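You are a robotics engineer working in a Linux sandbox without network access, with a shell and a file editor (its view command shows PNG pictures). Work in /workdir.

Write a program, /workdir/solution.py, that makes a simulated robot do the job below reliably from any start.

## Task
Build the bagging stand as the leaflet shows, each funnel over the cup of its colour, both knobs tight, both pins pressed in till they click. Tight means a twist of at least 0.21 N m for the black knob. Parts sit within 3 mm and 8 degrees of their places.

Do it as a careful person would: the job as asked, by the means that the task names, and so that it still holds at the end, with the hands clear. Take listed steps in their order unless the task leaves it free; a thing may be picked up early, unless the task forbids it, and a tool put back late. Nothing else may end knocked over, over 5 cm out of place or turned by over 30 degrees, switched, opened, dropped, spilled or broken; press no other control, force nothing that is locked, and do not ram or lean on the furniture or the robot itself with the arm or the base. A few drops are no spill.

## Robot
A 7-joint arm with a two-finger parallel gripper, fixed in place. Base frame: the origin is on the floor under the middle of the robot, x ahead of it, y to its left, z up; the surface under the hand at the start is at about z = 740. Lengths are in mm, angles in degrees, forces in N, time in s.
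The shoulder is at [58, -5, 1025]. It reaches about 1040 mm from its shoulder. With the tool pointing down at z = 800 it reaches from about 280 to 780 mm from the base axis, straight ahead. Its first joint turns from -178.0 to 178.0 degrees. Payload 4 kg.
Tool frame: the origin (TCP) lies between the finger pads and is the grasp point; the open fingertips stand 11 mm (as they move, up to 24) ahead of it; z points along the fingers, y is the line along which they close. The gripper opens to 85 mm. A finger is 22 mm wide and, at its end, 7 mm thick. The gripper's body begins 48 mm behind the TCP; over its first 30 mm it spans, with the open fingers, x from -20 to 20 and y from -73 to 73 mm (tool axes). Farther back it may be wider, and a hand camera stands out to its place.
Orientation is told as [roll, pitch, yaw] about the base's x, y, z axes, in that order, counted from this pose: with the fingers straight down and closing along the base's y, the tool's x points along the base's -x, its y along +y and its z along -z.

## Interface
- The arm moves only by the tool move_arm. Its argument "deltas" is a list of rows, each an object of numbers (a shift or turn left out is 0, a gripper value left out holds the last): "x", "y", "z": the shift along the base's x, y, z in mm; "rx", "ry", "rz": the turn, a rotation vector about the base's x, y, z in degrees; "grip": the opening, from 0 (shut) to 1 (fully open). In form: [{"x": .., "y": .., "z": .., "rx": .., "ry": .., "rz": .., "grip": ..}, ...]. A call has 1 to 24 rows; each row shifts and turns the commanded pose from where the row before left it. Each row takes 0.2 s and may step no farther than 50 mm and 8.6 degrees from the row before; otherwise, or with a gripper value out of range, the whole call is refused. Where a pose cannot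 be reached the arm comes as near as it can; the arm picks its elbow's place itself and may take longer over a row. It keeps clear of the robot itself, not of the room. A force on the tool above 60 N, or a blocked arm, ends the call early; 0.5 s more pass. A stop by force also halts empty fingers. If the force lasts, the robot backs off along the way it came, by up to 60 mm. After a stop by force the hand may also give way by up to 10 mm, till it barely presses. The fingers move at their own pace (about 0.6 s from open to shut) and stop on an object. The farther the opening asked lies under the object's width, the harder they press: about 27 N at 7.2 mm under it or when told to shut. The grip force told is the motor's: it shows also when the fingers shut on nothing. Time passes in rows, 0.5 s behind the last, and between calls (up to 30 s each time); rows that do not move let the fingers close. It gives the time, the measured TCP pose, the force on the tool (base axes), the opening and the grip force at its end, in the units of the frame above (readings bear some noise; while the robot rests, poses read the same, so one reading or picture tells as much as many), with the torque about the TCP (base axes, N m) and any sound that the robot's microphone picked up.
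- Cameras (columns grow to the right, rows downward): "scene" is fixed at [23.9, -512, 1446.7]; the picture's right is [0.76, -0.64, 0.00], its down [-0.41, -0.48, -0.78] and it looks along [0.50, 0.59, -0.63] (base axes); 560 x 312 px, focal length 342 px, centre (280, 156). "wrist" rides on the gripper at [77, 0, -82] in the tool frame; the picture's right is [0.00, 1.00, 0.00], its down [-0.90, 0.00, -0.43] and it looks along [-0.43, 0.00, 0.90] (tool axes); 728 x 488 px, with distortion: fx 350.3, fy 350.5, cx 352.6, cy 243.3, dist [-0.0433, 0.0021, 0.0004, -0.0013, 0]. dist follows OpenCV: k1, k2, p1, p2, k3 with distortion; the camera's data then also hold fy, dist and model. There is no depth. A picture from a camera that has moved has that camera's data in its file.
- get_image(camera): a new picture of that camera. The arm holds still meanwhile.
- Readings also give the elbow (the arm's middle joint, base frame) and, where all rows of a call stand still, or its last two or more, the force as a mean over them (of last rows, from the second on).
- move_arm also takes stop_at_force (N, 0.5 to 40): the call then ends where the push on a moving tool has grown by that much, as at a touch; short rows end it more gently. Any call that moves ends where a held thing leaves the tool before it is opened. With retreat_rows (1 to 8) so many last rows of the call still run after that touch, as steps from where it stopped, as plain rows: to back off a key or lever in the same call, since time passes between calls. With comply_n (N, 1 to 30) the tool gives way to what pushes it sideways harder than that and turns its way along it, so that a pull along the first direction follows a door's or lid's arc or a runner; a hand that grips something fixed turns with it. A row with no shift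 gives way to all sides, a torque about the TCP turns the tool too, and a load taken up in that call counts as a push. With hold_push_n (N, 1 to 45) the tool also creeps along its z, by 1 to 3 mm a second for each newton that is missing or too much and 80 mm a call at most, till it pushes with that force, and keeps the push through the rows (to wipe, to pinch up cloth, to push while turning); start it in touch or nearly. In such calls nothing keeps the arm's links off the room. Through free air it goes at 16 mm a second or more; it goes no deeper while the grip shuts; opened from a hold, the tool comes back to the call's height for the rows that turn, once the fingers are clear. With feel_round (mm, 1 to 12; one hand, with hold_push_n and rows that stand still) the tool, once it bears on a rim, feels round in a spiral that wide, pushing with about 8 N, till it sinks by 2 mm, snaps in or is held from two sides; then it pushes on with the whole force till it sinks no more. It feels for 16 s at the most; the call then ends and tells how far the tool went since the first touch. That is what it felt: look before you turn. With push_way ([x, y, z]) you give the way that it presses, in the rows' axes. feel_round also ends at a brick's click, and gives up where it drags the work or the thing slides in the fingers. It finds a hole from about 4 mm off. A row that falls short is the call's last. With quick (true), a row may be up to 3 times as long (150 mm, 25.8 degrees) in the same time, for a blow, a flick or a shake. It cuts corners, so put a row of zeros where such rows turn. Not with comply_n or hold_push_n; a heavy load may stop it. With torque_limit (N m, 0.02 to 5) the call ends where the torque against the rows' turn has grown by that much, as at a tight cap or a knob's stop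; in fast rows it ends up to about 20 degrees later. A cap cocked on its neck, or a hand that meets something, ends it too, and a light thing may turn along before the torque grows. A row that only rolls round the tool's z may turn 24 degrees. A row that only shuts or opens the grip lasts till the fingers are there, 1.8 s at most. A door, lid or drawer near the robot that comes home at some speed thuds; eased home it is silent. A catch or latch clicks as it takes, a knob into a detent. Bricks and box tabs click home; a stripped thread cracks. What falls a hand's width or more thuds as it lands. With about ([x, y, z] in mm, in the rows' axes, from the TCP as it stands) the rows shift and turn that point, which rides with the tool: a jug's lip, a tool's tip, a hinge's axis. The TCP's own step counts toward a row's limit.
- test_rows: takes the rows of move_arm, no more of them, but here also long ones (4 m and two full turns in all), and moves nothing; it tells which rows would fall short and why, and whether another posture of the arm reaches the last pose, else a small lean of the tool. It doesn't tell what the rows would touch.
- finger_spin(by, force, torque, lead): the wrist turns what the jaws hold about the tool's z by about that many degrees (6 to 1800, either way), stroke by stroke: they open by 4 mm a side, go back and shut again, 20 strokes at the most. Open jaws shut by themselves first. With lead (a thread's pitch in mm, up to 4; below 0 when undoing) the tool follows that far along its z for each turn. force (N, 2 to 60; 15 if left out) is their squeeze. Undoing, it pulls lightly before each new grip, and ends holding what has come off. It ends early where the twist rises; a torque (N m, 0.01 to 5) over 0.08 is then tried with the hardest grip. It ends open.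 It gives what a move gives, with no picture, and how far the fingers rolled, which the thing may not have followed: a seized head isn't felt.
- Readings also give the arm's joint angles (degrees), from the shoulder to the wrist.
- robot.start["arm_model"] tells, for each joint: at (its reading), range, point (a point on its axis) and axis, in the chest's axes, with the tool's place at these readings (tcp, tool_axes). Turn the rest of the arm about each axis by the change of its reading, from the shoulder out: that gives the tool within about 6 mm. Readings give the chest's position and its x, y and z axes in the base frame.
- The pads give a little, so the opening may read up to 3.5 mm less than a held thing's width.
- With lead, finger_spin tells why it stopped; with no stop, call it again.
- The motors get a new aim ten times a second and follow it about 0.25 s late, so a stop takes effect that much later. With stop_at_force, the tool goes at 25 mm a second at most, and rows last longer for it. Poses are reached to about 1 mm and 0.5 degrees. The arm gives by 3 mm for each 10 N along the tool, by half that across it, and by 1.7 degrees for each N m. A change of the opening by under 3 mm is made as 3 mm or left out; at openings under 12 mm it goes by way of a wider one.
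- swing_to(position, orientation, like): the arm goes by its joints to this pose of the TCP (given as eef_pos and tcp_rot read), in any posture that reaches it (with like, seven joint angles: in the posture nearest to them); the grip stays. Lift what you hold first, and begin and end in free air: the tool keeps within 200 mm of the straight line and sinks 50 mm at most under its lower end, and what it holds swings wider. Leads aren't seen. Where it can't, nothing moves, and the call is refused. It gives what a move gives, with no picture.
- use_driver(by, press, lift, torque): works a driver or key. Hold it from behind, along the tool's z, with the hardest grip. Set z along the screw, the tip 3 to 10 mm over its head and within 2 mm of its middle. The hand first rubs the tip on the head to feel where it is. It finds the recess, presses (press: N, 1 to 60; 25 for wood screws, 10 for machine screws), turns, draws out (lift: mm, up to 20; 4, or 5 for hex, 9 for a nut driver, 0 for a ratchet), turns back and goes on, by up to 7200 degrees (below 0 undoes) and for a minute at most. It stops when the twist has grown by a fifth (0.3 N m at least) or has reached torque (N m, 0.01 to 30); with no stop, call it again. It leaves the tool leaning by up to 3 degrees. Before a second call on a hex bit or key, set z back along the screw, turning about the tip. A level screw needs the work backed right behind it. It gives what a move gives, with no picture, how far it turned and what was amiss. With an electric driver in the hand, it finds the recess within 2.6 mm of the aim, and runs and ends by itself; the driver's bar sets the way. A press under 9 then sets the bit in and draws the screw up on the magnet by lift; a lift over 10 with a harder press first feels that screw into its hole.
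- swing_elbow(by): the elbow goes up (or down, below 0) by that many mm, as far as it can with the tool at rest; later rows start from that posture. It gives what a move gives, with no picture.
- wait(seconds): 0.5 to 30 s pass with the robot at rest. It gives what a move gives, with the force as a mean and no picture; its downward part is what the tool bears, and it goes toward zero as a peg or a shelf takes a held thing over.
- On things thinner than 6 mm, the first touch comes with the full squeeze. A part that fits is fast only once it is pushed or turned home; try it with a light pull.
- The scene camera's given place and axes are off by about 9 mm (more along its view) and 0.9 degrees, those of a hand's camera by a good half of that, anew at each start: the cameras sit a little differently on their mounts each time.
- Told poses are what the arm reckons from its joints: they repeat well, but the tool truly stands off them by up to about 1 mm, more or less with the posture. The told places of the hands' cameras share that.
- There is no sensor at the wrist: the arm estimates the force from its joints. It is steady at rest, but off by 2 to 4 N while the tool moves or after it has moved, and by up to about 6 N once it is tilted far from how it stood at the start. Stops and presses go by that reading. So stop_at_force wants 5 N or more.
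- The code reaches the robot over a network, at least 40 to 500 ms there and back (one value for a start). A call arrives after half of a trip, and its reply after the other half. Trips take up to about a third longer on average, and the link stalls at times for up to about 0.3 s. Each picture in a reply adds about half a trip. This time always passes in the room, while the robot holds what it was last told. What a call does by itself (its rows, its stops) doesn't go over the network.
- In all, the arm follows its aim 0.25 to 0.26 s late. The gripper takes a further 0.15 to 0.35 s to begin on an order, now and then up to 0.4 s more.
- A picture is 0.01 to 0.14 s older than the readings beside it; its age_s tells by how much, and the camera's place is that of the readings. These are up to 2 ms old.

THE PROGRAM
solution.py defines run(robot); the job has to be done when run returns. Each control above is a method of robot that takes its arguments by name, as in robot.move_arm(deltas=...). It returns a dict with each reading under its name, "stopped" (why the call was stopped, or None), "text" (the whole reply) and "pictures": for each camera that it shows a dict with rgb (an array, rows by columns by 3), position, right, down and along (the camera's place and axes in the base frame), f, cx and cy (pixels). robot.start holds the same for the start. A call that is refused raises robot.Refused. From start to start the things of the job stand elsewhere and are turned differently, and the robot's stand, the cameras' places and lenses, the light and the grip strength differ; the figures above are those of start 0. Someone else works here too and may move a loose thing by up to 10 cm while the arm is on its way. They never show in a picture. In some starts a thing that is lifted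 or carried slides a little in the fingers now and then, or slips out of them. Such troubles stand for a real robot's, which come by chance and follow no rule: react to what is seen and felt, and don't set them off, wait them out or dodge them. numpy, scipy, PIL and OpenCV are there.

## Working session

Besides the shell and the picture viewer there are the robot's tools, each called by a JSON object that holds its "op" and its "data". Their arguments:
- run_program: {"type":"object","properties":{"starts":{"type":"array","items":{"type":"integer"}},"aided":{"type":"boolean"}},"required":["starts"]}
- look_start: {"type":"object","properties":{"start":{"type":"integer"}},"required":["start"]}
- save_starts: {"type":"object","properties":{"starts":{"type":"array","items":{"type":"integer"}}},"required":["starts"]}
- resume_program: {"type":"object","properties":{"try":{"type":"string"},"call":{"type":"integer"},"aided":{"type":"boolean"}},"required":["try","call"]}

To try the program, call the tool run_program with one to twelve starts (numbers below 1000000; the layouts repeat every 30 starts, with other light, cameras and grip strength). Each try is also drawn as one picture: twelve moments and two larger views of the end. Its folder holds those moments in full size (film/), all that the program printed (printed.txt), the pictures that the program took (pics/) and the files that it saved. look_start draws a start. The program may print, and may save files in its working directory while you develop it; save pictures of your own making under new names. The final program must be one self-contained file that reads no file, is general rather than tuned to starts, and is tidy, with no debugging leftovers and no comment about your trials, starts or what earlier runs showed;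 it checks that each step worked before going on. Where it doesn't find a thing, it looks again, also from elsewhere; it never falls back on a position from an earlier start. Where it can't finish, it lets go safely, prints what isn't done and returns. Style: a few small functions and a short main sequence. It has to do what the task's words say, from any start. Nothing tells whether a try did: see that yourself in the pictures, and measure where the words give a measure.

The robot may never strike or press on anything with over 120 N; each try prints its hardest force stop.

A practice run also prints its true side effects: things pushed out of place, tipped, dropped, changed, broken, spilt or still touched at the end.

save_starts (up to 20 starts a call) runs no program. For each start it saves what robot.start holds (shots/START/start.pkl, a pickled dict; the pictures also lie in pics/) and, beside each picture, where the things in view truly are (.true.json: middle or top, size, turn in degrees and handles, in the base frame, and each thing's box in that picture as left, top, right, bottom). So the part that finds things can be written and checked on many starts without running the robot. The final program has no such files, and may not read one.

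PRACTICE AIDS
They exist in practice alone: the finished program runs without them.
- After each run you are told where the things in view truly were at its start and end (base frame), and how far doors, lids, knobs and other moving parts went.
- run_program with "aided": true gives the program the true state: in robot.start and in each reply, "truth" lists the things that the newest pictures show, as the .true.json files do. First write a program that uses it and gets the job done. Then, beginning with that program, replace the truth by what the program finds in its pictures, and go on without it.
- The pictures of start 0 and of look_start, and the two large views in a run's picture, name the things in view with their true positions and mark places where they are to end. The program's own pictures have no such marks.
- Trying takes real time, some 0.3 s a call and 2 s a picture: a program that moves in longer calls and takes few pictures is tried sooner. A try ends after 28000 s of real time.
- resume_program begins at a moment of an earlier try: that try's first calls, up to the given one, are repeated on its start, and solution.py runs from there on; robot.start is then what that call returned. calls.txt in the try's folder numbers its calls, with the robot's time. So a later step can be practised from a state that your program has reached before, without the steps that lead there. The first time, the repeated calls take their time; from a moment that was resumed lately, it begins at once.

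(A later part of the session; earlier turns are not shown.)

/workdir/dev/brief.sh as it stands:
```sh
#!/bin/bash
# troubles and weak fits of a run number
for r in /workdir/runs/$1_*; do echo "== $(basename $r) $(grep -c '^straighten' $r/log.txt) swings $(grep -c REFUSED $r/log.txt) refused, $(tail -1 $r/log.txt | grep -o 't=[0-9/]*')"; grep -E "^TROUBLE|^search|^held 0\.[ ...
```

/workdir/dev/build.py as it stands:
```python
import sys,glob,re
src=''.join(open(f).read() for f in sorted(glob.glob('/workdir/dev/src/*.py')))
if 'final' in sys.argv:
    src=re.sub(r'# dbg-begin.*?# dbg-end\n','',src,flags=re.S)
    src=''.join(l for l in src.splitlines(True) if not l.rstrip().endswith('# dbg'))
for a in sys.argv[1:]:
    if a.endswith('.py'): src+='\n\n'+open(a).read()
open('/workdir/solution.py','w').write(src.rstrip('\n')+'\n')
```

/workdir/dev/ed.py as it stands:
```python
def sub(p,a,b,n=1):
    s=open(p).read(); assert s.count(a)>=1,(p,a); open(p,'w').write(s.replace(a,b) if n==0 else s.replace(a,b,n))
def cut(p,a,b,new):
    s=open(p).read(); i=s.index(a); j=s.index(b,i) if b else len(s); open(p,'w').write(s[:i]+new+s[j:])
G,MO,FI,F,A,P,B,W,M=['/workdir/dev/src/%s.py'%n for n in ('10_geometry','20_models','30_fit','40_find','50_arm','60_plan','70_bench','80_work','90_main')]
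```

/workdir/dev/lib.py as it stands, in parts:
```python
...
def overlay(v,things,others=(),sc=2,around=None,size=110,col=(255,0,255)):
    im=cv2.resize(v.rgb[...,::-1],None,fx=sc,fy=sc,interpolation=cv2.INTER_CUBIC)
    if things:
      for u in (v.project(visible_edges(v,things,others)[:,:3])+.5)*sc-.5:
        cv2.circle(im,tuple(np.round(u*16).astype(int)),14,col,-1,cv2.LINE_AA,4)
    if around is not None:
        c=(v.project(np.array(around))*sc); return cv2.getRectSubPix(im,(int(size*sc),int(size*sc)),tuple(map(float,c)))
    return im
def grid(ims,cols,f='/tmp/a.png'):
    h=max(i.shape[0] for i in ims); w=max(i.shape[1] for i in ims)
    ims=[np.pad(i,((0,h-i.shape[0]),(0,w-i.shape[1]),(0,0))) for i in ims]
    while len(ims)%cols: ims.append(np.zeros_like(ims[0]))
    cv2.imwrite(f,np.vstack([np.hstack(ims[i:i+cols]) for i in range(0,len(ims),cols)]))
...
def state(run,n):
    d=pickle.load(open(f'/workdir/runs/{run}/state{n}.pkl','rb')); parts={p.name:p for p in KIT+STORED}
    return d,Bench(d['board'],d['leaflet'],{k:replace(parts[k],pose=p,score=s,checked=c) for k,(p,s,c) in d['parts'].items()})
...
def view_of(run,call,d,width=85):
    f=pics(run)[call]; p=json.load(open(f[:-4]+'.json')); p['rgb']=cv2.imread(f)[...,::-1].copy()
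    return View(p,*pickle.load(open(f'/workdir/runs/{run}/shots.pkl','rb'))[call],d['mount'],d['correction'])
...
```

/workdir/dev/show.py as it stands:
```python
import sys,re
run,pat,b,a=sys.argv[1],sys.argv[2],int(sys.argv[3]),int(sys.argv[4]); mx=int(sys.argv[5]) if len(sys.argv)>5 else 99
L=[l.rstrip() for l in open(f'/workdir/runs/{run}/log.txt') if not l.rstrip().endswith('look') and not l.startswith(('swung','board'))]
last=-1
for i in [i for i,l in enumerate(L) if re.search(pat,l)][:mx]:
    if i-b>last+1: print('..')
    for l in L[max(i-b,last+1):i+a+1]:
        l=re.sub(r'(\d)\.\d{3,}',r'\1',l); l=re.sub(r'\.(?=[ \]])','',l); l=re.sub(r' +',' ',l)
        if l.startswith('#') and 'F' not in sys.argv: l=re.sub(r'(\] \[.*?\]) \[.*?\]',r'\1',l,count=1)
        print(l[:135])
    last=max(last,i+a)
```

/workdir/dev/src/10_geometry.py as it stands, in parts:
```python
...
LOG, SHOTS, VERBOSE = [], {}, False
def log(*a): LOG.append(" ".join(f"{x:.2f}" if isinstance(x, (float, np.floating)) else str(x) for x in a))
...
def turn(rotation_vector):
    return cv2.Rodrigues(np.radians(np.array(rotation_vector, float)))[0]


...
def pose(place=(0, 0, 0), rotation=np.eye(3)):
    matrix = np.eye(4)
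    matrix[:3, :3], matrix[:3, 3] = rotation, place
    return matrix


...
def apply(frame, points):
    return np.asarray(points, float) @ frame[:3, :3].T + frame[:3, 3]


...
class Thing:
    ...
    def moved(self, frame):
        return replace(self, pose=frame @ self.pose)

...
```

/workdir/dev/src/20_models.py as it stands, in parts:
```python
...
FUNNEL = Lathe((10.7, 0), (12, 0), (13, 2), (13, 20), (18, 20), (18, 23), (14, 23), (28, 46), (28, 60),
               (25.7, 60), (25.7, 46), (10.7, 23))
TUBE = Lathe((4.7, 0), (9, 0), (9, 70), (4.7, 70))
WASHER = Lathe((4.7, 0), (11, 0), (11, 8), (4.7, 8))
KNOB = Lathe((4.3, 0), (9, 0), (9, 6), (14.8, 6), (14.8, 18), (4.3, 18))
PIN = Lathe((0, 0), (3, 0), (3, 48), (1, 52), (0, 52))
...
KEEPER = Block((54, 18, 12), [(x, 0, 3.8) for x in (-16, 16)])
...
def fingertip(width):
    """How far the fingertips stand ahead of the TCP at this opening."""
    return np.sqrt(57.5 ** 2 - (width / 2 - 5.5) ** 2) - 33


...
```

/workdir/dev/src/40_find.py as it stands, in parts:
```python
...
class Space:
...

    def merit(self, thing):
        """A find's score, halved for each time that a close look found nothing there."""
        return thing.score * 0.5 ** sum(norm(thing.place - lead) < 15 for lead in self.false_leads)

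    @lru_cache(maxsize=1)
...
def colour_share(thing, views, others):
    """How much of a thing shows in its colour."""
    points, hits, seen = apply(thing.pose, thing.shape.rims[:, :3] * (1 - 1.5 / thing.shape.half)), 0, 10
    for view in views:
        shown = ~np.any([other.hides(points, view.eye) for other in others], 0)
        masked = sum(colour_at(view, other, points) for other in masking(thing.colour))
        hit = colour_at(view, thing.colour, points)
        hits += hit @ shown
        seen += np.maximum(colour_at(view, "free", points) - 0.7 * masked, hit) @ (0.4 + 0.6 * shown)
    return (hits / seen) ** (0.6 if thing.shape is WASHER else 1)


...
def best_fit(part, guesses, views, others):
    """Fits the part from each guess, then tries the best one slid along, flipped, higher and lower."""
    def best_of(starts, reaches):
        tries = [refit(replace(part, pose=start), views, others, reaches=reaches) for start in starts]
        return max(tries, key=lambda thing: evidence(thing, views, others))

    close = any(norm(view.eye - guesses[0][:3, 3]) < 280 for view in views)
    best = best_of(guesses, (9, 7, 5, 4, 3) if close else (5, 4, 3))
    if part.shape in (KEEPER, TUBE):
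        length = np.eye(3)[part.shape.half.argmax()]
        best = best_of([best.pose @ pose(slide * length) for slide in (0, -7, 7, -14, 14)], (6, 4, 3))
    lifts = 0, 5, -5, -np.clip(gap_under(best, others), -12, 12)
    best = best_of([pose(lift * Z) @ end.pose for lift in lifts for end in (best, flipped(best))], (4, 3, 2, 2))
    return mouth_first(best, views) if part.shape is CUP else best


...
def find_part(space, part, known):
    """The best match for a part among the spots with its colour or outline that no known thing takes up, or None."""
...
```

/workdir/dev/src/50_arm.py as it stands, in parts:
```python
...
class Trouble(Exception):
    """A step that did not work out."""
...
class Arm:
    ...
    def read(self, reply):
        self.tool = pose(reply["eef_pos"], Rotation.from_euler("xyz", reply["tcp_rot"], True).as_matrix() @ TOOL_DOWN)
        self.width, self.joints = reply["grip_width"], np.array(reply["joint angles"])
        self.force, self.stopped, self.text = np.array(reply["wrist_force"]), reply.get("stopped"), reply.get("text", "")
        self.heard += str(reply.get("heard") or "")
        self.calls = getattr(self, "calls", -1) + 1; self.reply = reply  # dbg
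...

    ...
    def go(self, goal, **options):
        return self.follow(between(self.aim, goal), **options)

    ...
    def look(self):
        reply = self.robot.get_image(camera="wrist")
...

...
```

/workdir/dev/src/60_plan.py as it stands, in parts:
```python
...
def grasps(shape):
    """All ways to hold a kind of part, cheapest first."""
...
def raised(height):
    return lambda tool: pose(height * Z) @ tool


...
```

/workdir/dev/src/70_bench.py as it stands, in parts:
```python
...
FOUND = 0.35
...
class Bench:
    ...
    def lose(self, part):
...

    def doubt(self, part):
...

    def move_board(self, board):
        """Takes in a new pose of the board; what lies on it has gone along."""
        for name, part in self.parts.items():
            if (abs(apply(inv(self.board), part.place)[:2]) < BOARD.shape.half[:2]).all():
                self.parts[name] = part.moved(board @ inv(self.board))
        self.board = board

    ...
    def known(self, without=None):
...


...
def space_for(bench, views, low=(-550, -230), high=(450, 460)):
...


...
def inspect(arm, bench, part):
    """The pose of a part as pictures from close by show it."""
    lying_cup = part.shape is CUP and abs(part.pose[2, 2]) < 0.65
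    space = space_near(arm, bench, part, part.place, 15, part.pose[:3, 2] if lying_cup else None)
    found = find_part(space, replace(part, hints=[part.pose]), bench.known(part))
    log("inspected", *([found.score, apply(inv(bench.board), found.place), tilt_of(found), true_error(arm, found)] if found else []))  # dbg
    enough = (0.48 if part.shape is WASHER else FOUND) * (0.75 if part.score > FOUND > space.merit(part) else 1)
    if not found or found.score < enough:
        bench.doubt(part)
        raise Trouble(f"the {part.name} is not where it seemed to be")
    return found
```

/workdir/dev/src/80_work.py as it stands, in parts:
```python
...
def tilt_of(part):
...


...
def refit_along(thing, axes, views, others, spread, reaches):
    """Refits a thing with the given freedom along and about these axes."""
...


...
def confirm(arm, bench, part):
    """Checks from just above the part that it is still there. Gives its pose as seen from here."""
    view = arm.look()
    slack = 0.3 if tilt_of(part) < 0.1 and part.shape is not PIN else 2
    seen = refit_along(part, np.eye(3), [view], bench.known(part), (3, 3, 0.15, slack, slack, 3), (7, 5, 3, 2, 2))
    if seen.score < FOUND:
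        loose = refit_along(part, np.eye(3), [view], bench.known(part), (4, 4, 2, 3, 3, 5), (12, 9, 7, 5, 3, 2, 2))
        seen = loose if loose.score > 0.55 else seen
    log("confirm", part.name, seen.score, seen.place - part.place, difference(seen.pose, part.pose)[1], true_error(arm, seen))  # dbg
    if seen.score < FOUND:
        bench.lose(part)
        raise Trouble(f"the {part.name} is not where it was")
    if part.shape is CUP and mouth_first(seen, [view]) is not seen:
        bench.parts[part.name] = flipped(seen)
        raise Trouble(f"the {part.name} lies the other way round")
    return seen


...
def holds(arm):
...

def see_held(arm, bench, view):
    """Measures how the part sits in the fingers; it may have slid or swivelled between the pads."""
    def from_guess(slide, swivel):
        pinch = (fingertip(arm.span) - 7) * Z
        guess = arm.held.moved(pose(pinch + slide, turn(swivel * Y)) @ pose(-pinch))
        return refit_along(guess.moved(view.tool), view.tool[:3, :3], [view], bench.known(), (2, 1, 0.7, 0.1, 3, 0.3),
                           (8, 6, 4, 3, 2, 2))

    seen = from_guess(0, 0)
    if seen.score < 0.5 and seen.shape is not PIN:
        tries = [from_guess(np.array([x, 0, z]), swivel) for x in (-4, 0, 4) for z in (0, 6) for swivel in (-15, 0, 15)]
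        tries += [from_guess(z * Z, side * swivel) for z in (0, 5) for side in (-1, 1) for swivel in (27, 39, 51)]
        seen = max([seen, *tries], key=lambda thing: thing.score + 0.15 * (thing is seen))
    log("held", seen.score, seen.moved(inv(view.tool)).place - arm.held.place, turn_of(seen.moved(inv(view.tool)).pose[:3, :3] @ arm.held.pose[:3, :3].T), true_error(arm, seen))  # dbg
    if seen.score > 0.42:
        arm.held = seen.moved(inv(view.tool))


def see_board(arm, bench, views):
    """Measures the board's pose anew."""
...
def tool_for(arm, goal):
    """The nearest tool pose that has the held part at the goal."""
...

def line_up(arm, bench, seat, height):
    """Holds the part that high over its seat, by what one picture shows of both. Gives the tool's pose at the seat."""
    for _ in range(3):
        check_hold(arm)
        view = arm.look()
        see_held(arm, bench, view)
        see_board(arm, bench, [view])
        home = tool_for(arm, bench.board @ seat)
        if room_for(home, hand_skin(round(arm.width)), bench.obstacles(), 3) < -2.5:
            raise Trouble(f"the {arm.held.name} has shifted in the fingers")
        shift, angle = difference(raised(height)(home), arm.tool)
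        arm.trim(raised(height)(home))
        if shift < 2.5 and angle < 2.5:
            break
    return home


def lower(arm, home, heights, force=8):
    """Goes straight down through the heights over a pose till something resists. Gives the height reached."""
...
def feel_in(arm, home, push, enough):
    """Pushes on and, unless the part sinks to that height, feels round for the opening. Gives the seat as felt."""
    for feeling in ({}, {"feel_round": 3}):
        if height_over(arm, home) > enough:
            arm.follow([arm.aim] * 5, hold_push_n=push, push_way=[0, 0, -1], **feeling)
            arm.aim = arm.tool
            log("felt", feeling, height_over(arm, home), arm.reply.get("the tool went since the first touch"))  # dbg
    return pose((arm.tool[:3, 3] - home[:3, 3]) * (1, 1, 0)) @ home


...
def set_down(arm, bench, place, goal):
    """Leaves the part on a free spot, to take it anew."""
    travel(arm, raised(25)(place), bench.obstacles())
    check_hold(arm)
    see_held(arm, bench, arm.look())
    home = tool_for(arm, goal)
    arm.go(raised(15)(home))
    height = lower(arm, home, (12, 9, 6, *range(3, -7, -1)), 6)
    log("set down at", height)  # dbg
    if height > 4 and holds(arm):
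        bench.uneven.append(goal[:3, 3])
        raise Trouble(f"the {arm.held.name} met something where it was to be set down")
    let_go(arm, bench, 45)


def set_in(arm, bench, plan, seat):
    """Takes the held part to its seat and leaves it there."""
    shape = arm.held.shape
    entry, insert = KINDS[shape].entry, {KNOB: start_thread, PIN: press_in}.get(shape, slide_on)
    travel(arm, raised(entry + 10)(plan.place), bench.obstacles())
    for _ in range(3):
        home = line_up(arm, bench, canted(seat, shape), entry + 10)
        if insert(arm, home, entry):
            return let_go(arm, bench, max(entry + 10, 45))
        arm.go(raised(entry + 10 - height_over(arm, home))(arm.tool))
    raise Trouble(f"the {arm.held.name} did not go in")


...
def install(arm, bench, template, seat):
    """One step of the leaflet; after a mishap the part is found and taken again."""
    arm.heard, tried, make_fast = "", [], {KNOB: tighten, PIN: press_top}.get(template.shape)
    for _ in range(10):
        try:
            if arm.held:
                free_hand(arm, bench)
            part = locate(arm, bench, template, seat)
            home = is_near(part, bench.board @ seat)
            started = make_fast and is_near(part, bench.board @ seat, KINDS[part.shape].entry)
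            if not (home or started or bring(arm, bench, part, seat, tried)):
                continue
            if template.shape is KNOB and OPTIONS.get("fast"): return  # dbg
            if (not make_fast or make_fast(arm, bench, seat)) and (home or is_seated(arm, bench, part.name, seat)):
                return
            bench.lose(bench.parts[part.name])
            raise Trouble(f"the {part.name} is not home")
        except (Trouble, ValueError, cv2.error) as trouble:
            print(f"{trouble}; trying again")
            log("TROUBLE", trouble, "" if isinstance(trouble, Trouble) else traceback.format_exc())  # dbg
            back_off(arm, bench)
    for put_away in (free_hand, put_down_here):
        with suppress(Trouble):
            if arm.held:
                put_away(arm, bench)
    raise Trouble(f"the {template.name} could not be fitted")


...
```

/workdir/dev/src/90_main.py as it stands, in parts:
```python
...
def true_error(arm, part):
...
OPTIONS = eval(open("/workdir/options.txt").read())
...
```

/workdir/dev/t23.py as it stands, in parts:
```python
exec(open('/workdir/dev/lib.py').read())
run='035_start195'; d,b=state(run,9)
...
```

```bash
cd /workdir; cat > /tmp/e.py <<'EOF'
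exec(open('/workdir/dev/ed.py').read())
sub(F,'''    if part.shape in (KEEPER, TUBE):''','''    if close and part.shape in (KNOB, WASHER) and best.score < 0.7:
        ways = [turn(yaw * Z) @ turn(tilt * Y) for tilt in (35, 80) for yaw in range(0, 360, 60)]
        best = best_of([best.pose] + [pose(best.place, way) for way in ways], (9, 7, 5, 4, 3))
    if part.shape in (KEEPER, TUBE):''')
sub(F,'tries the best one slid along, flipped, higher and lower','tries the best one turned, slid along, flipped, higher and lower')
sub(B,'''    def move_board''','''    def demand(self, part):
        """The score that a close look at a part has to reach; less each time that it has been doubted there."""
        doubts = sum(norm(part.place - lead) < 15 for lead in self.false_leads)
        return max((0.48 if part.shape in (WASHER, KNOB) else FOUND) * 0.8 ** doubts, 0.26)

    def move_board''')
sub(B,'''    enough = (0.48 if part.shape is WASHER else FOUND) * (0.75 if part.score > FOUND > space.merit(part) else 1)
    if not found or found.score < enough:
''','''    if not found or found.score < bench.demand(found):
''')
sub(W,'''    if seen.score < FOUND:
        loose''','''    if seen.score < bench.demand(part):
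        loose''')
sub(W,'''    if seen.score < FOUND:
        bench.lose(part)''','''    if seen.score < bench.demand(part):
        bench.doubt(part)''')
sub(W,'''it may have slid or swivelled between the pads."""''','''it may have slid or swivelled. Tells whether it was made out."""''')
sub(W,'''        arm.held = seen.moved(inv(view.tool))

''','''        arm.held = seen.moved(inv(view.tool))
    return seen.score > FOUND or seen.shape is PIN

''')
sub(W,'def line_up(arm, bench, seat, height):','def line_up(arm, bench, seat, height, must_see):')
sub(W,'''        see_held(arm, bench, view)
        see_board''','''        if not see_held(arm, bench, view) and must_see:
            raise Trouble(f"the {arm.held.name} does not sit in the fingers as it should")
        see_board''')
sub(W,'''    return pose((arm.tool[:3, 3] - home[:3, 3]) * (1, 1, 0)) @ home
''','''    drift = (arm.tool[:3, 3] - home[:3, 3]) * (1, 1, 0)
    if norm(drift) > 6.5:
        raise Trouble(f"the {arm.held.name} has slid off beside its seat")
    return pose(drift) @ home
''')
sub(W,'''    see_held(arm, bench, arm.look())
    home = tool_for(arm, goal)
    arm.go(raised(15)(home))
    height = lower(arm, home, (12, 9, 6, *range(3, -7, -1)), 6)
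    log("set down at", height)  # dbg
    if height > 4 and holds(arm):''','''    made_out = see_held(arm, bench, arm.look())
    home = tool_for(arm, goal)
    arm.go(raised(15 if made_out else 25)(home))
    height = lower(arm, home, (*range(24, 3, -3), *range(3, -7, -1)), 6)
    log("set down at", height)  # dbg
    if height > 4 and made_out and holds(arm):''')
sub(W,'def set_in(arm, bench, plan, seat):','def set_in(arm, bench, plan, seat, must_see):')
sub(W,'entry + 10)\n        if insert','entry + 10, must_see)\n        if insert')
sub(W,'set_in(arm, bench, plan, seat)\n','set_in(arm, bench, plan, seat, must_see=len(tried) < 3)\n')
sub(W,'''            if template.shape is KNOB and OPTIONS.get("fast"): return  # dbg''','''            if template.shape is KNOB and OPTIONS.get("fast"): arm.look(); log("started knob", true_error(arm, bench.parts[part.name])); return  # dbg''')
EOF
python /tmp/e.py; python dev/t23.py | head -3; sed -n '/=== state11/,/=== state12/p;/=== state12/,/=== state13/p' runs/030_start153/log.txt | grep -n -E 'plan|felt|lowered|TROUB|seated' | cut -c1-120
```

```text
[array([-14.,  53., 213.]), array([ 22.,  13., 217.]), array([ 80., -47., 217.])] [ 0.68  0.69 -0.23] 0.4331966735208483 [326.14 228.68 753.  ]
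['   spot 0.86 0.88 [  48.27 -171.65   11.88] 33.80'] [-0.35 -0.43  0.83]
0 0.48 [ 0.4  -0.11  0.91] [320.34 225.54 750.73] 46 0.34
2:plan yellow funnel True 0.05 72 leans 0.00 0.00
16:lowered to -0.63
21:seated? yellow funnel 0.82 [-0.21  0.59 -0.62] 0.22 | truth [0.8 0.6 0.8] tilt 0
31:plan red funnel True 4.72 72 leans 47.63 24.00
46:lowered to 24.44
48:felt {} 24.34 None
50:felt {'feel_round': 3} 22.84 [-0.5, -2.0, -1.4]
61:lowered to 22.86
63:felt {} 22.76 None
65:felt {'feel_round': 3} 21.96 [2.3, -2.2, -0.7]
77:lowered to 22.17
79:felt {} 21.97 None
81:felt {'feel_round': 3} 21.67 [2.2, -1.0, -0.1]
83:TROUBLE the red funnel did not go in 
93:plan red funnel True 0.04 72 leans 0.00 0.00
97:TROUBLE the red funnel is not where it was 
113:plan red funnel True 0.78 72 leans 12.00 12.00
127:lowered to -1.15
132:seated? red funnel 0.83 [-0.01 -0.17 -0.88] 0.12 | truth [ 0.5 -0.6  0.4] tilt 0
```

```bash
cd /workdir; cat > /tmp/e.py <<'EOF'
exec(open('/workdir/dev/ed.py').read())
sub(W,'''    if seen.score < bench.demand(part):
        loose''','''    if seen.score < FOUND:
        loose''')
sub(W,'''    if seen.score < bench.demand(part):
        bench.doubt(part)''','''    if seen.score < (0.28 if part.shape is PIN else FOUND):
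        bench.lose(part)''')
cut(B,'    def demand','    def move_board','')
sub(B,'''    if not found or found.score < bench.demand(found):
''','''    enough = (0.48 if part.shape in (WASHER, KNOB) else FOUND) * 0.8 ** space.doubts(part)
    if not found or found.score < max(enough, 0.26):
''')
sub(F,'''    def merit(self, thing):
        """A find's score, halved for each time that a close look found nothing there."""
        return thing.score * 0.5 ** sum(norm(thing.place - lead) < 15 for lead in self.false_leads)
''','''    def doubts(self, thing):
        """How often a find at that place has come to nothing."""
        return sum(norm(thing.place - lead) < 15 for lead in self.false_leads)

    def merit(self, thing):
        return thing.score * 0.5 ** self.doubts(thing)
''')
EOF
python /tmp/e.py; python dev/build.py; python -c "import solution" && echo ok
timeout 500 python dev/mock.py 035_start195 2>&1 | tail -5
```

```text
ok
035_start195 rows 791 swings 67 72 s ['8 0 45.00', '0 0 45.00', '8 0 45.00', '0 0 45.00', '8 0 45.00', '0 0 45.00', '8 0 45.00', '2 0 45.00', '0 0 45.00', '0 0 45.00', '0 0 45.00', '0 0 45.00', '0 0 45.00', '0 0 45.00', '8 0 45.00', '0 0 45.00', '0 0 45.00', '.] 8 0 45', '0 0 45.00', '8 0 45.00', '8 0 45.00', '0 0 45.00', '8 0 45.00']
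```

{"op": "run_program", "data": {"starts": [202,203,204,205], "aided": true}}

```text
start 202: the program ran to its end; ended at 597 s after 319 calls; force stops 0; side effects: none; picture: runs/036_start202/film.png
truly, at the start (base frame, mm): funnel bridge middle [360.0, 30.0, 765.0], turned -90.0 degrees; blue catch cup middle [329.0, 221.0, 775.0], turned -45.0 degrees; blue stand funnel middle [560.0, 293.0, 780.0], turned 14.0 degrees; yellow catch cup middle [675.0, 342.0, 766.0], turned 85.0 degrees; yellow stand funnel middle [313.0, 340.0, 779.0], turned 4.0 degrees; red catch cup middle [282.0, 29.0, 771.0], turned 173.0 degrees; red stand funnel middle [509.0, 428.0, 761.0], turned -116.0 degrees; spacer tube middle [697.0, -297.0, 775.0], turned -17.0 degrees; thick washer middle [530.0, -160.0, 753.0], turned -90.0 degrees; spacer tube middle [610.0, -198.0, 784.0], turned 50.0 degrees; thick washer middle [679.0, -218.0, 744.0], turned 171.0 degrees; bag pad middle [350.0, -230.0, 762.0], turned -90.0 degrees; brass keeper bar middle [450.0, -190.0, 755.0], turned -90.0 degrees; black knob middle [726.0, -209.0, 749.0], turned 171.0 degrees; black knob middle [467.0, -254.0, 758.0], turned 70.0 degrees; bag pin middle [590.0, -258.0, 777.0], turned -90.0 degrees
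truly, at the end (base frame, mm): funnel bridge middle [558.0, 31.0, 839.0], turned -90.0 degrees; blue catch cup middle [558.0, 102.0, 779.0], turned -26.0 degrees; blue stand funnel middle [558.0, 102.0, 853.0], turned 37.0 degrees; yellow catch cup middle [557.0, 30.0, 779.0], turned 50.0 degrees; yellow stand funnel middle [558.0, 31.0, 853.0], turned -11.0 degrees; red catch cup middle [558.0, -41.0, 779.0], turned -141.0 degrees; red stand funnel middle [558.0, -42.0, 853.0], turned -122.0 degrees; spacer tube middle [558.0, 154.0, 800.0], turned 19.0 degrees; thick washer middle [558.0, -94.0, 847.0], turned -29.0 degrees; spacer tube middle [558.0, -94.0, 800.0], turned 50.0 degrees; thick washer middle [558.0, 154.0, 847.0], turned -155.0 degrees; bag pad middle [471.0, 31.0, 770.0], turned -90.0 degrees; brass keeper bar middle [472.0, 89.0, 782.0], turned -90.0 degrees; black knob middle [558.0, 154.0, 867.0], turned 153.0 degrees; black knob middle [558.0, -94.0, 867.0], turned -9.0 degrees; bag pin middle [487.0, 90.0, 780.0], turned -44.0 degrees
The stand is built.

start 203: the program ran to its end; ended at 650 s after 401 calls; force stops 0; side effects: none; picture: runs/036_start203/film.png
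truly, at the start (base frame, mm): funnel bridge middle [198.0, 382.0, 765.0], turned -45.0 degrees; blue catch cup middle [145.0, 619.0, 777.0], turned -45.0 degrees; blue stand funnel middle [177.0, 816.0, 770.0], turned 160.0 degrees; yellow catch cup middle [209.0, 682.0, 777.0], turned -45.0 degrees; yellow stand funnel middle [-87.0, 674.0, 761.0], turned -30.0 degrees; red catch cup middle [33.0, 508.0, 775.0], turned -87.0 degrees; red stand funnel middle [75.0, 802.0, 770.0], turned -48.0 degrees; spacer tube middle [502.0, 339.0, 784.0], turned -118.0 degrees; thick washer middle [629.0, 409.0, 744.0], turned 29.0 degrees; spacer tube middle [588.0, 260.0, 784.0], turned -102.0 degrees; thick washer middle [567.0, 413.0, 744.0], turned 39.0 degrees; bag pad middle [375.0, 191.0, 762.0], turned -45.0 degrees; brass keeper bar middle [352.0, 123.0, 746.0], turned 37.0 degrees; black knob middle [541.0, 286.0, 758.0], turned -45.0 degrees; black knob middle [433.0, 241.0, 758.0], turned -2.0 degrees; bagging stand work board middle [269.0, 453.0, 755.0], turned -45.0 degrees
truly, at the end (base frame, mm): funnel bridge middle [337.0, 522.0, 839.0], turned -45.0 degrees; blue catch cup middle [287.0, 573.0, 779.0], turned -17.0 degrees; blue stand funnel middle [286.0, 573.0, 853.0], turned 166.0 degrees; yellow catch cup middle [337.0, 522.0, 779.0], turned -59.0 degrees; yellow stand funnel middle [337.0, 522.0, 853.0], turned -76.0 degrees; red catch cup middle [389.0, 471.0, 779.0], turned -73.0 degrees; red stand funnel middle [387.0, 471.0, 853.0], turned -52.0 degrees; spacer tube middle [425.0, 435.0, 800.0], turned -102.0 degrees; thick washer middle [250.0, 610.0, 847.0], turned 72.0 degrees; spacer tube middle [250.0, 610.0, 800.0], turned -56.0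 degrees; thick washer middle [425.0, 434.0, 847.0], turned -145.0 degrees; bag pad middle [275.0, 461.0, 770.0], turned -45.0 degrees; brass keeper bar middle [234.0, 503.0, 782.0], turned 135.0 degrees; black knob middle [425.0, 434.0, 867.0], turned -121.0 degrees; black knob middle [250.0, 609.0, 867.0], turned -58.0 degrees; bag pin middle [245.0, 515.0, 779.0], turned -16.0 degrees
the right tube is not where it seemed to be; trying again
The stand is built.

start 204: the program ran to its end; ended at 872 s after 413 calls; force stops 0; side effects: none; picture: runs/036_start204/film.png
truly, at the start (base frame, mm): funnel bridge middle [339.0, 240.0, 765.0], turned -45.0 degrees; blue catch cup middle [286.0, 477.0, 777.0], turned -45.0 degrees; blue stand funnel middle [230.0, 696.0, 761.0], turned 8.0 degrees; yellow catch cup middle [381.0, 656.0, 766.0], turned -71.0 degrees; yellow stand funnel middle [172.0, 353.0, 779.0], turned -175.0 degrees; red catch cup middle [81.0, 530.0, 771.0], turned 15.0 degrees; red stand funnel middle [219.0, 544.0, 781.0], turned -45.0 degrees; spacer tube middle [815.0, 137.0, 758.0], turned -87.0 degrees; thick washer middle [641.0, 206.0, 753.0], turned 0.0 degrees; spacer tube middle [663.0, 261.0, 784.0], turned 100.0 degrees; thick washer middle [709.0, 118.0, 753.0], turned -51.0 degrees; bag pad middle [516.0, 50.0, 762.0], turned -45.0 degrees; brass keeper bar middle [585.0, 156.0, 755.0], turned 1.0 degrees; black knob middle [751.0, 236.0, 749.0], turned 173.0 degrees; black knob middle [614.0, 54.0, 758.0], turned -119.0 degrees; bag pin middle [706.0, 199.0, 777.0], turned -45.0 degrees
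truly, at the end (base frame, mm): funnel bridge middle [480.0, 380.0, 839.0], turned -45.0 degrees; blue catch cup middle [428.0, 431.0, 779.0], turned -5.0 degrees; blue stand funnel middle [428.0, 431.0, 853.0], turned 146.0 degrees; yellow catch cup middle [479.0, 381.0, 779.0], turned -91.0 degrees; yellow stand funnel middle [481.0, 380.0, 853.0], turned 107.0 degrees; red catch cup middle [531.0, 329.0, 779.0], turned -96.0 degrees; red stand funnel middle [531.0, 329.0, 853.0], turned -118.0 degrees; thick washer middle [392.0, 468.0, 847.0], turned 15.0 degrees; spacer tube middle [567.0, 292.0, 800.0], turned 108.0 degrees; thick washer middle [567.0, 292.0, 847.0], turned -30.0 degrees; bag pad middle [417.0, 318.0, 770.0], turned -45.0 degrees; brass keeper bar middle [375.0, 362.0, 782.0], turned -45.0 degrees; black knob middle [392.0, 468.0, 867.0], turned 91.0 degrees; black knob middle [567.0, 292.0, 867.0], turned 161.0 degrees; bag pin middle [387.0, 373.0, 779.0], turned -15.0 degrees; bag pin middle [364.0, 350.0, 780.0], turned 30.0 degrees
the blue funnel does not sit in the fingers as it should; trying again
the blue funnel is not where it was; trying again
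The stand is built.

start 205: the program ran to its end; ended at 658 s after 353 calls; force stops 0; side effects: none; picture: runs/036_start205/film.png
truly, at the start (base frame, mm): funnel bridge middle [339.0, 311.0, 765.0], turned -45.0 degrees; blue catch cup middle [135.0, 404.0, 770.0], turned 152.0 degrees; blue stand funnel middle [352.0, 744.0, 770.0], turned -58.0 degrees; yellow catch cup middle [350.0, 612.0, 777.0], turned -45.0 degrees; yellow stand funnel middle [74.0, 549.0, 779.0], turned 42.0 degrees; red catch cup middle [222.0, 317.0, 771.0], turned -69.0 degrees; red stand funnel middle [141.0, 699.0, 761.0], turned 43.0 degrees; spacer tube middle [646.0, 250.0, 784.0], turned -88.0 degrees; thick washer middle [594.0, 297.0, 753.0], turned -45.0 degrees; spacer tube middle [608.0, 339.0, 784.0], turned -135.0 degrees; thick washer middle [725.0, 341.0, 744.0], turned -122.0 degrees; bag pad middle [516.0, 120.0, 762.0], turned -45.0 degrees; brass keeper bar middle [653.0, 158.0, 755.0], turned -11.0 degrees; black knob middle [751.0, 283.0, 750.0], turned -39.0 degrees; black knob middle [605.0, 121.0, 758.0], turned 27.0 degrees; bag pin middle [706.0, 270.0, 777.0], turned -45.0 degrees
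truly, at the end (base frame, mm): funnel bridge middle [480.0, 451.0, 839.0], turned -45.0 degrees; blue catch cup middle [428.0, 503.0, 779.0], turned 126.0 degrees; blue stand funnel middle [429.0, 503.0, 853.0], turned -26.0 degrees; yellow catch cup middle [479.0, 452.0, 779.0], turned -70.0 degrees; yellow stand funnel middle [480.0, 452.0, 853.0], turned 40.0 degrees; red catch cup middle [530.0, 400.0, 779.0], turned -42.0 degrees; red stand funnel middle [531.0, 400.0, 853.0], turned -39.0 degrees; spacer tube middle [392.0, 539.0, 800.0], turned -45.0 degrees; thick washer middle [567.0, 364.0, 847.0], turned 17.0 degrees; spacer tube middle [568.0, 363.0, 800.0], turned -105.0 degrees; thick washer middle [392.0, 539.0, 847.0], turned -109.0 degrees; bag pad middle [417.0, 390.0, 770.0], turned -46.0 degrees; brass keeper bar middle [377.0, 433.0, 782.0], turned 135.0 degrees; black knob middle [567.0, 363.0, 867.0], turned -125.0 degrees; black knob middle [392.0, 539.0, 867.0], turned -22.0 degrees; bag pin middle [387.0, 444.0, 779.0], turned -16.0 degrees
The stand is built.
```

```bash
cd /workdir; bash dev/brief.sh 036; python dev/show.py 036_start203 TROUBLE 6 3; python dev/show.py 036_start204 TROUBLE 10 10 1;  python dev/show.py 036_start204 'TROUBLE.*where' 3 8 1; grep -h 'started knob' runs/036*/log.txt
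```

```text
== 036_start202 0 swings 0 refused, t=597/1037
== 036_start203 0 swings 0 refused, t=650/990
inspected 0.35 [244.47 84.3 45.6 ] 0.46 | truth [ 1.6 -0.5 -1.1] tilt 0
TROUBLE the right tube is not where it seemed to be 
search right tube 3 0.44 [244.93 85.26 44.7]
search right tube 11 0.56 [244.91 85.23 45.1 ]
search right tube 10 0.53 [244.75 84.94 45.2]
== 036_start204 4 swings 0 refused, t=872/1570
held 0.35 [-14.13 0.16 8.5] [ -0.08 -37.98 -0.0] | truth [-1.4 -0.1 0.3] tilt 30
TROUBLE the blue funnel does not sit in the fingers as it should 
confirm blue funnel 0.11 [-0.89 0.1 -0.0] 1.58 | truth [ 3.9 1.4 -12.9] tilt 71
TROUBLE the blue funnel is not where it was 
search blue funnel 3 0.66 [180.69 -36.26 29.8]
== 036_start205 2 swings 1 refused, t=658/1167
..
seated? left tube 0.64 [-0.02 0.27 -0.44] 0.45 | truth [1.3 1.1 0.5] tilt 0
=== state4 at call 89 time 157.90 real 192
#90 [446 342.8 896.2] [ 66 27 13 116 56 23 -66] 85.20 t=160/193
#92 [485.4 329.1 899 ] [ 21 31 -25 102 28 34 -28] 85.20 t=162/195
#94 [483.1 287.8 895.8] [-10 33 -44 118 20 8 -14] 85.20 t=163/196
inspected 0.35 [244.47 84.3 45.6 ] 0.46 | truth [ 1.6 -0.5 -1.1] tilt 0
TROUBLE the right tube is not where it seemed to be
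#96 [483 288.3 937.2] [-15 29 -51 115 17 16 -12] 85.20 t=165/198
#97 [418.7 365.5 987.9] [ 46 20 -20 106 52 46 -60] 85.20 t=167/199
#99 [497 336.8 990.7] [ 12 29 -41 90 28 51 -26] 85.20 t=168/200
..
#257 [465.1 248.8 796.6] [ 9 47 -1 137 45 -51 -21] 54.80 t=558/857
#258 [465.2 248.6 822.2] [ 8 42 -3 137 47 -47 -24] 55.20 t=560/867
#259 [465.5 248.1 960.6] [-12 18 -27 131 81 -25 -68] 55.20 t=562/873
straighten [-12 18 -27 131 81 -25 -68] [ 39 55 -7 30 -12 113 -47] 8 0 45.00
#260 [ 591.7 216.9 1036.3] [ -5 16 -24 117 70 -8 -65] 55.20 t=564/876
#261 [ 696.8 202.4 1048.7] [ 15 29 -15 79 34 44 -56] 55.20 t=569/881
#262 [ 520.1 380 1058.4] [ 32 43 -11 42 1 95 -50] 55.20 t=572/886
#263 [ 431.4 430.7 1012.4] [ 39 55 -7 30 -12 112 -47] 55.20 t=575/888
#264 [431.1 431.1 913.6] [ 38 56 -7 45 -11 96 -43] 55.20 t=576/890
held 0.35 [-14.13 0.16 8.53] [ -0.08 -37.98 -0.09] | truth [-1.4 -0.1 0.3] tilt 30
TROUBLE the blue funnel does not sit in the fingers as it should
#266 [431.1 431.6 953.6] [ 39 55 -7 40 -11 102 -44] 55.20 t=579/894
#267 [511 156.8 837 ] [16 53 -5 68 3 84 -6] 55.20 t=582/898
held 0.42 [-12.04 0.18 6.39] [ 0.02 -29.36 0 ] | truth [-2.6 -0.2 -1.3] tilt 28
#269 [510.6 157.1 826 ] [16 54 -5 68 3 82 -6] 55.20 t=584/901
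#270 [511.3 157.3 812.7] [16 55 -5 69 3 81 -6] 55.20 t=587/908 stopped in row 10: the force on the tool changed by as much
set down at 0.95
#271 [510.6 156.7 812.7] [16 55 -5 69 3 81 -6] 63.10 t=588/913
#272 [511.2 156.5 858.2] [16 51 -5 67 3 86 -6] 63.10 t=590/914
plan blue funnel True 0.05 72 leans 0.12 0.00
#273 [508.2 156.6 859 ] [15 34 -6 96 4 50 -8] 71.90 t=592/915
..
plan blue funnel True 0.05 72 leans 0.12 0.00
#273 [508.2 156.6 859 ] [15 34 -6 96 4 50 -8] 71.90 t=592/915
confirm blue funnel 0.11 [-0.89 0.1 -0.01] 1.58 | truth [ 3.9 1.4 -12.9] tilt 71
TROUBLE the blue funnel is not where it was
#275 [508.4 156.5 899.5] [15 31 -6 93 4 56 -7] 71.90 t=594/917
#276 [436.7 203.6 986.7] [ 57 9 10 120 45 39 -58] 85.10 t=596/918
#278 [502.9 152.7 988.9] [ 12 13 -9 106 5 42 -6] 85.10 t=598/920
#280 [475.7 73.9 985.3] [-40 9 -35 122 -39 33 49] 85.10 t=601/922
search blue funnel 3 0.66 [180.69 -36.26 29.89]
#282 [459.6 174.6 881.3] [ 78 28 49 131 32 6 -47] 85.10 t=606/926
#284 [491.5 150.7 883.9] [ 18 22 -3 118 6 22 -8] 85.10 t=608/928
#286 [479 111.6 880.5] [-38 30 -48 131 -14 1 25] 85.10 t=611/930
started knob | truth [ 0.4 -0.8  0.7] tilt 0
started knob | truth [ 0.4 -0.8  0.4] tilt 0
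started knob | truth [ 1.8 -0.7  0.8] tilt 0
started knob | truth [ 0.9 -1.   0.8] tilt 0
started knob | truth [ 0.7 -0.1  0.5] tilt 0
started knob | truth [ 0.1 -0.2  0.8] tilt 0
started knob | truth [ 0.9 -0.3  0.8] tilt 0
started knob | truth [ 0.3 -1.   0.7] tilt 0
```

```bash
cd /workdir; cat > dev/t24.py <<'EOF'
exec(open('/workdir/dev/lib.py').read())
run='036_start203'; d,b=state(run,4)
V=[view_of(run,c,d) for c in (91,93,95)]; p=b.parts['right tube']
mid=apply(inv(b.board),p.place)[:2]
sp=space_for(b,V,mid-60,mid+60); VERBOSE=True
f=find_part(sp,replace(p,hints=[p.pose]),b.known(p)); print(LOG, p.score)
ims=[overlay(v,[f],b.known(p),sc=3,around=f.place,size=130) for v in V]
run='036_start204'; d,b=state(run,10)
for c in (265,268):
    v=view_of(run,c,d); ims.append(cv2.resize(v.rgb[...,::-1],(582,390))[:,96:486])
grid(ims,3)
EOF
python dev/t24.py
```

```text
['   spot 0.35 0.59 [244.47  84.3   45.6 ] 0.46'] 0.5290682585840354
```

View /tmp/a.png

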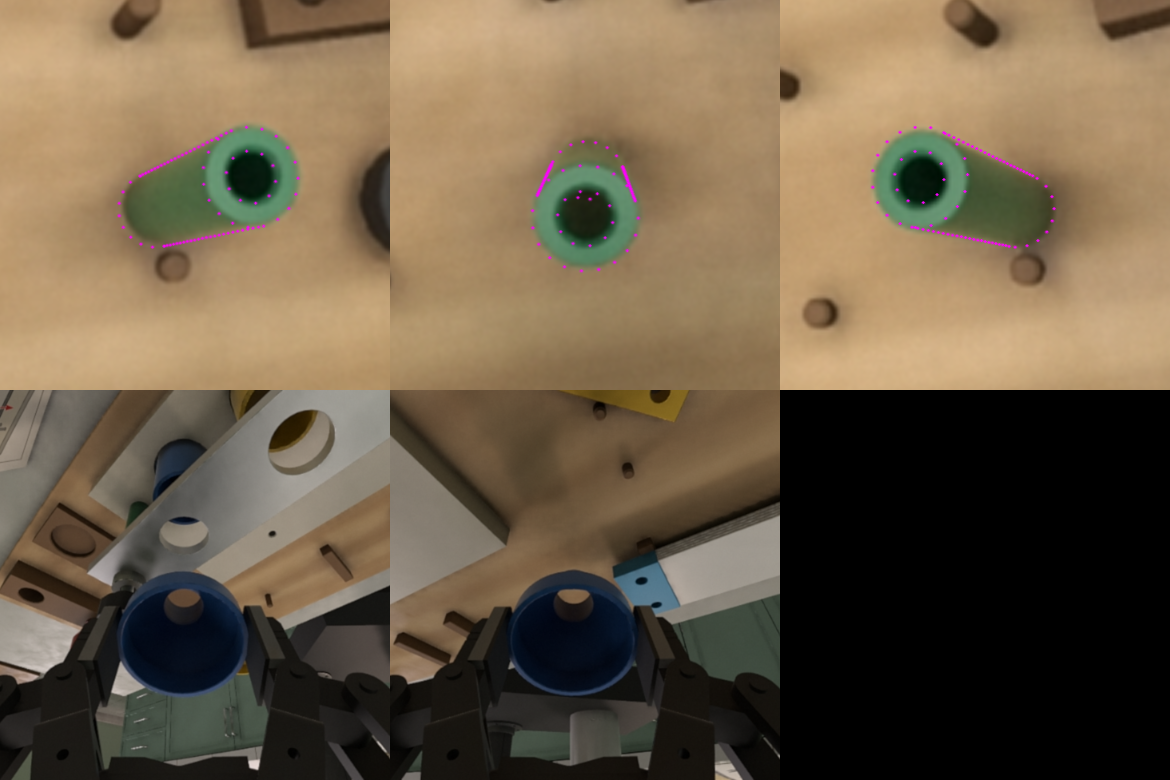

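```bash
cd /workdir; cat > /tmp/e.py <<'EOF'
exec(open('/workdir/dev/ed.py').read())
sub(F,'(0.6 if thing.shape is WASHER else 1)','(0.6 if thing.shape in (WASHER, TUBE) else 1)')
cut(W,'    def from_guess','    log("held"','''    def from_guess(part, slide=0, swivel=0):
        pinch = view.tool @ pose((fingertip(arm.span) - 7) * Z)
        guess = part.moved(pinch @ pose(slide, turn(swivel * Y)) @ inv(pinch))
        return refit_along(guess, view.tool[:3, :3], [view], bench.known(), (2, 1, 0.7, 0.1, 3, 0.3), (8, 6, 4, 3, 2, 2))

    held = arm.held.moved(view.tool)
    seen = from_guess(held)
    if seen.score < 0.5 and seen.shape is not PIN:
        slips = [((x, 0, z), swivel) for x in (-4, 0, 4) for z in (0, 6) for swivel in (-15, 0, 15)]
        slips += [((0, 0, z), side * swivel) for z in (0, 5) for side in (-1, 1) for swivel in (27, 39, 51)]
        tries = sorted([from_guess(held, *slip) for slip in slips], key=lambda thing: -thing.score)
        tries = [from_guess(thing, z * Z, swivel) for thing in tries[:2] for z in (-3, 0, 3) for swivel in (-6, 0, 6)]
        seen = max([seen, *tries], key=lambda thing: thing.score + 0.15 * (thing is seen))
''')
EOF
python /tmp/e.py; cat > dev/t25.py <<'EOF'
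exec(open('/workdir/dev/lib.py').read())
import types
def test(run,st,name,call,conf_call,grip_z):
    d,b=state(run,st); p=b.parts.pop(name); v=view_of(run,call,d)
    return d,b,p,v
run='036_start204'; d,b=state(run,10); p=b.parts.pop('blue funnel')
for call in (265,268):
  v=view_of(run,call,d)
  for g in grasps(FUNNEL):
    if g.width>40 and abs(g.lean)<=24 and g.cost<1.3 and abs(g.lean) in (0,12,24):
        arm=types.SimpleNamespace(held=replace(p,pose=inv(g.tool)),span=g.width); LOG.clear(); t=time.time()
        see_held(arm,b,v); print(call,g.lean,round(g.cost,1),LOG[-1],round(tilt_of(arm.held.moved(v.tool))),arm.held.moved(v.tool).place,round(time.time()-t,1))
EOF
python dev/t25.py; grep '^plan blue funnel' runs/036_start204/log.txt
```

```text
265 0 0.0 held 0.72 [-5.85  0.05  6.32] [-0.06 -5.23 -0.  ]  29 [410.61 431.19 881.97] 0.0
265 -12 0.6 held 0.74 [-10.94   0.08   7.19] [ -0.11 -17.41  -0.01]  29 [410.18 431.16 881.75] 0.9
265 12 0.6 held 0.74 [-1.38  0.08  7.2 ] [-0.11  6.59  0.02]  29 [410.18 431.16 881.75] 0.8
265 0 0.6 held 0.73 [-6.05  0.07  0.54] [-0.06 -5.37 -0.01]  29 [410.34 431.17 881.84] 0.0
265 -24 1.2 held 0.73 [-15.35   0.06   8.47] [ -0.07 -29.34  -0.  ]  29 [410.42 431.17 881.88] 0.9
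265 24 1.2 held 0.74 [3.19 0.08 8.68] [-0.12 18.59  0.  ]  29 [410.17 431.16 881.75] 0.9
265 -12 1.2 held 0.73 [-10.87   0.08   1.1 ] [ -0.12 -17.4   -0.06]  29 [410.28 431.16 881.81] 0.9
265 12 1.2 held 0.74 [-1.3   0.08  1.09] [-0.1   6.62  0.02]  29 [410.29 431.16 881.81] 0.8
268 0 0.0 held 0.52 [-4.01  0.08  4.95] [-0.   -3.11  0.  ]  27 [493.37 151.67 805.93] 0.0
268 -12 0.6 held 0.73 [-9.6   0.04  6.95] [  0.06 -15.34  -0.01]  28 [492.06 151.35 804.9 ] 0.8
268 12 0.6 held 0.73 [-0.04  0.04  6.96] [0.07 8.66 0.04]  28 [492.04 151.35 804.89] 0.8
268 0 0.6 held 0.72 [-4.68  0.04  0.27] [ 0.04 -3.28  0.  ]  27 [492.24 151.4  805.  ] 0.0
268 -24 1.2 held 0.73 [-14.08   0.04   8.32] [  0.05 -27.3   -0.01]  28 [492.19 151.38 804.97] 0.8
268 24 1.2 held 0.73 [4.75 0.04 8.16] [ 0.07 20.76  0.05]  27 [492.36 151.43 805.07] 0.7
268 -12 1.2 held 0.73 [-9.59  0.03  0.94] [  0.06 -15.34   0.02]  28 [492.06 151.36 804.9 ] 0.8
268 12 1.2 held 0.73 [0.16 0.04 0.68] [0.08 8.74 0.  ]  27 [492.34 151.42 805.06] 0.8
plan blue funnel False 4.56 72 leans 10.60 12.00
plan blue funnel True 3.44 72 leans 49.50 24.00
plan blue funnel True 0.05 72 leans 0.12 0.00
plan blue funnel False 3.40 72 leans 35.99 35.00
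plan blue funnel True 0.76 72 leans 12.00 12.00
```

```bash
cd /workdir; python dev/build.py; python -c "import solution" && echo ok
```

```text
ok
```

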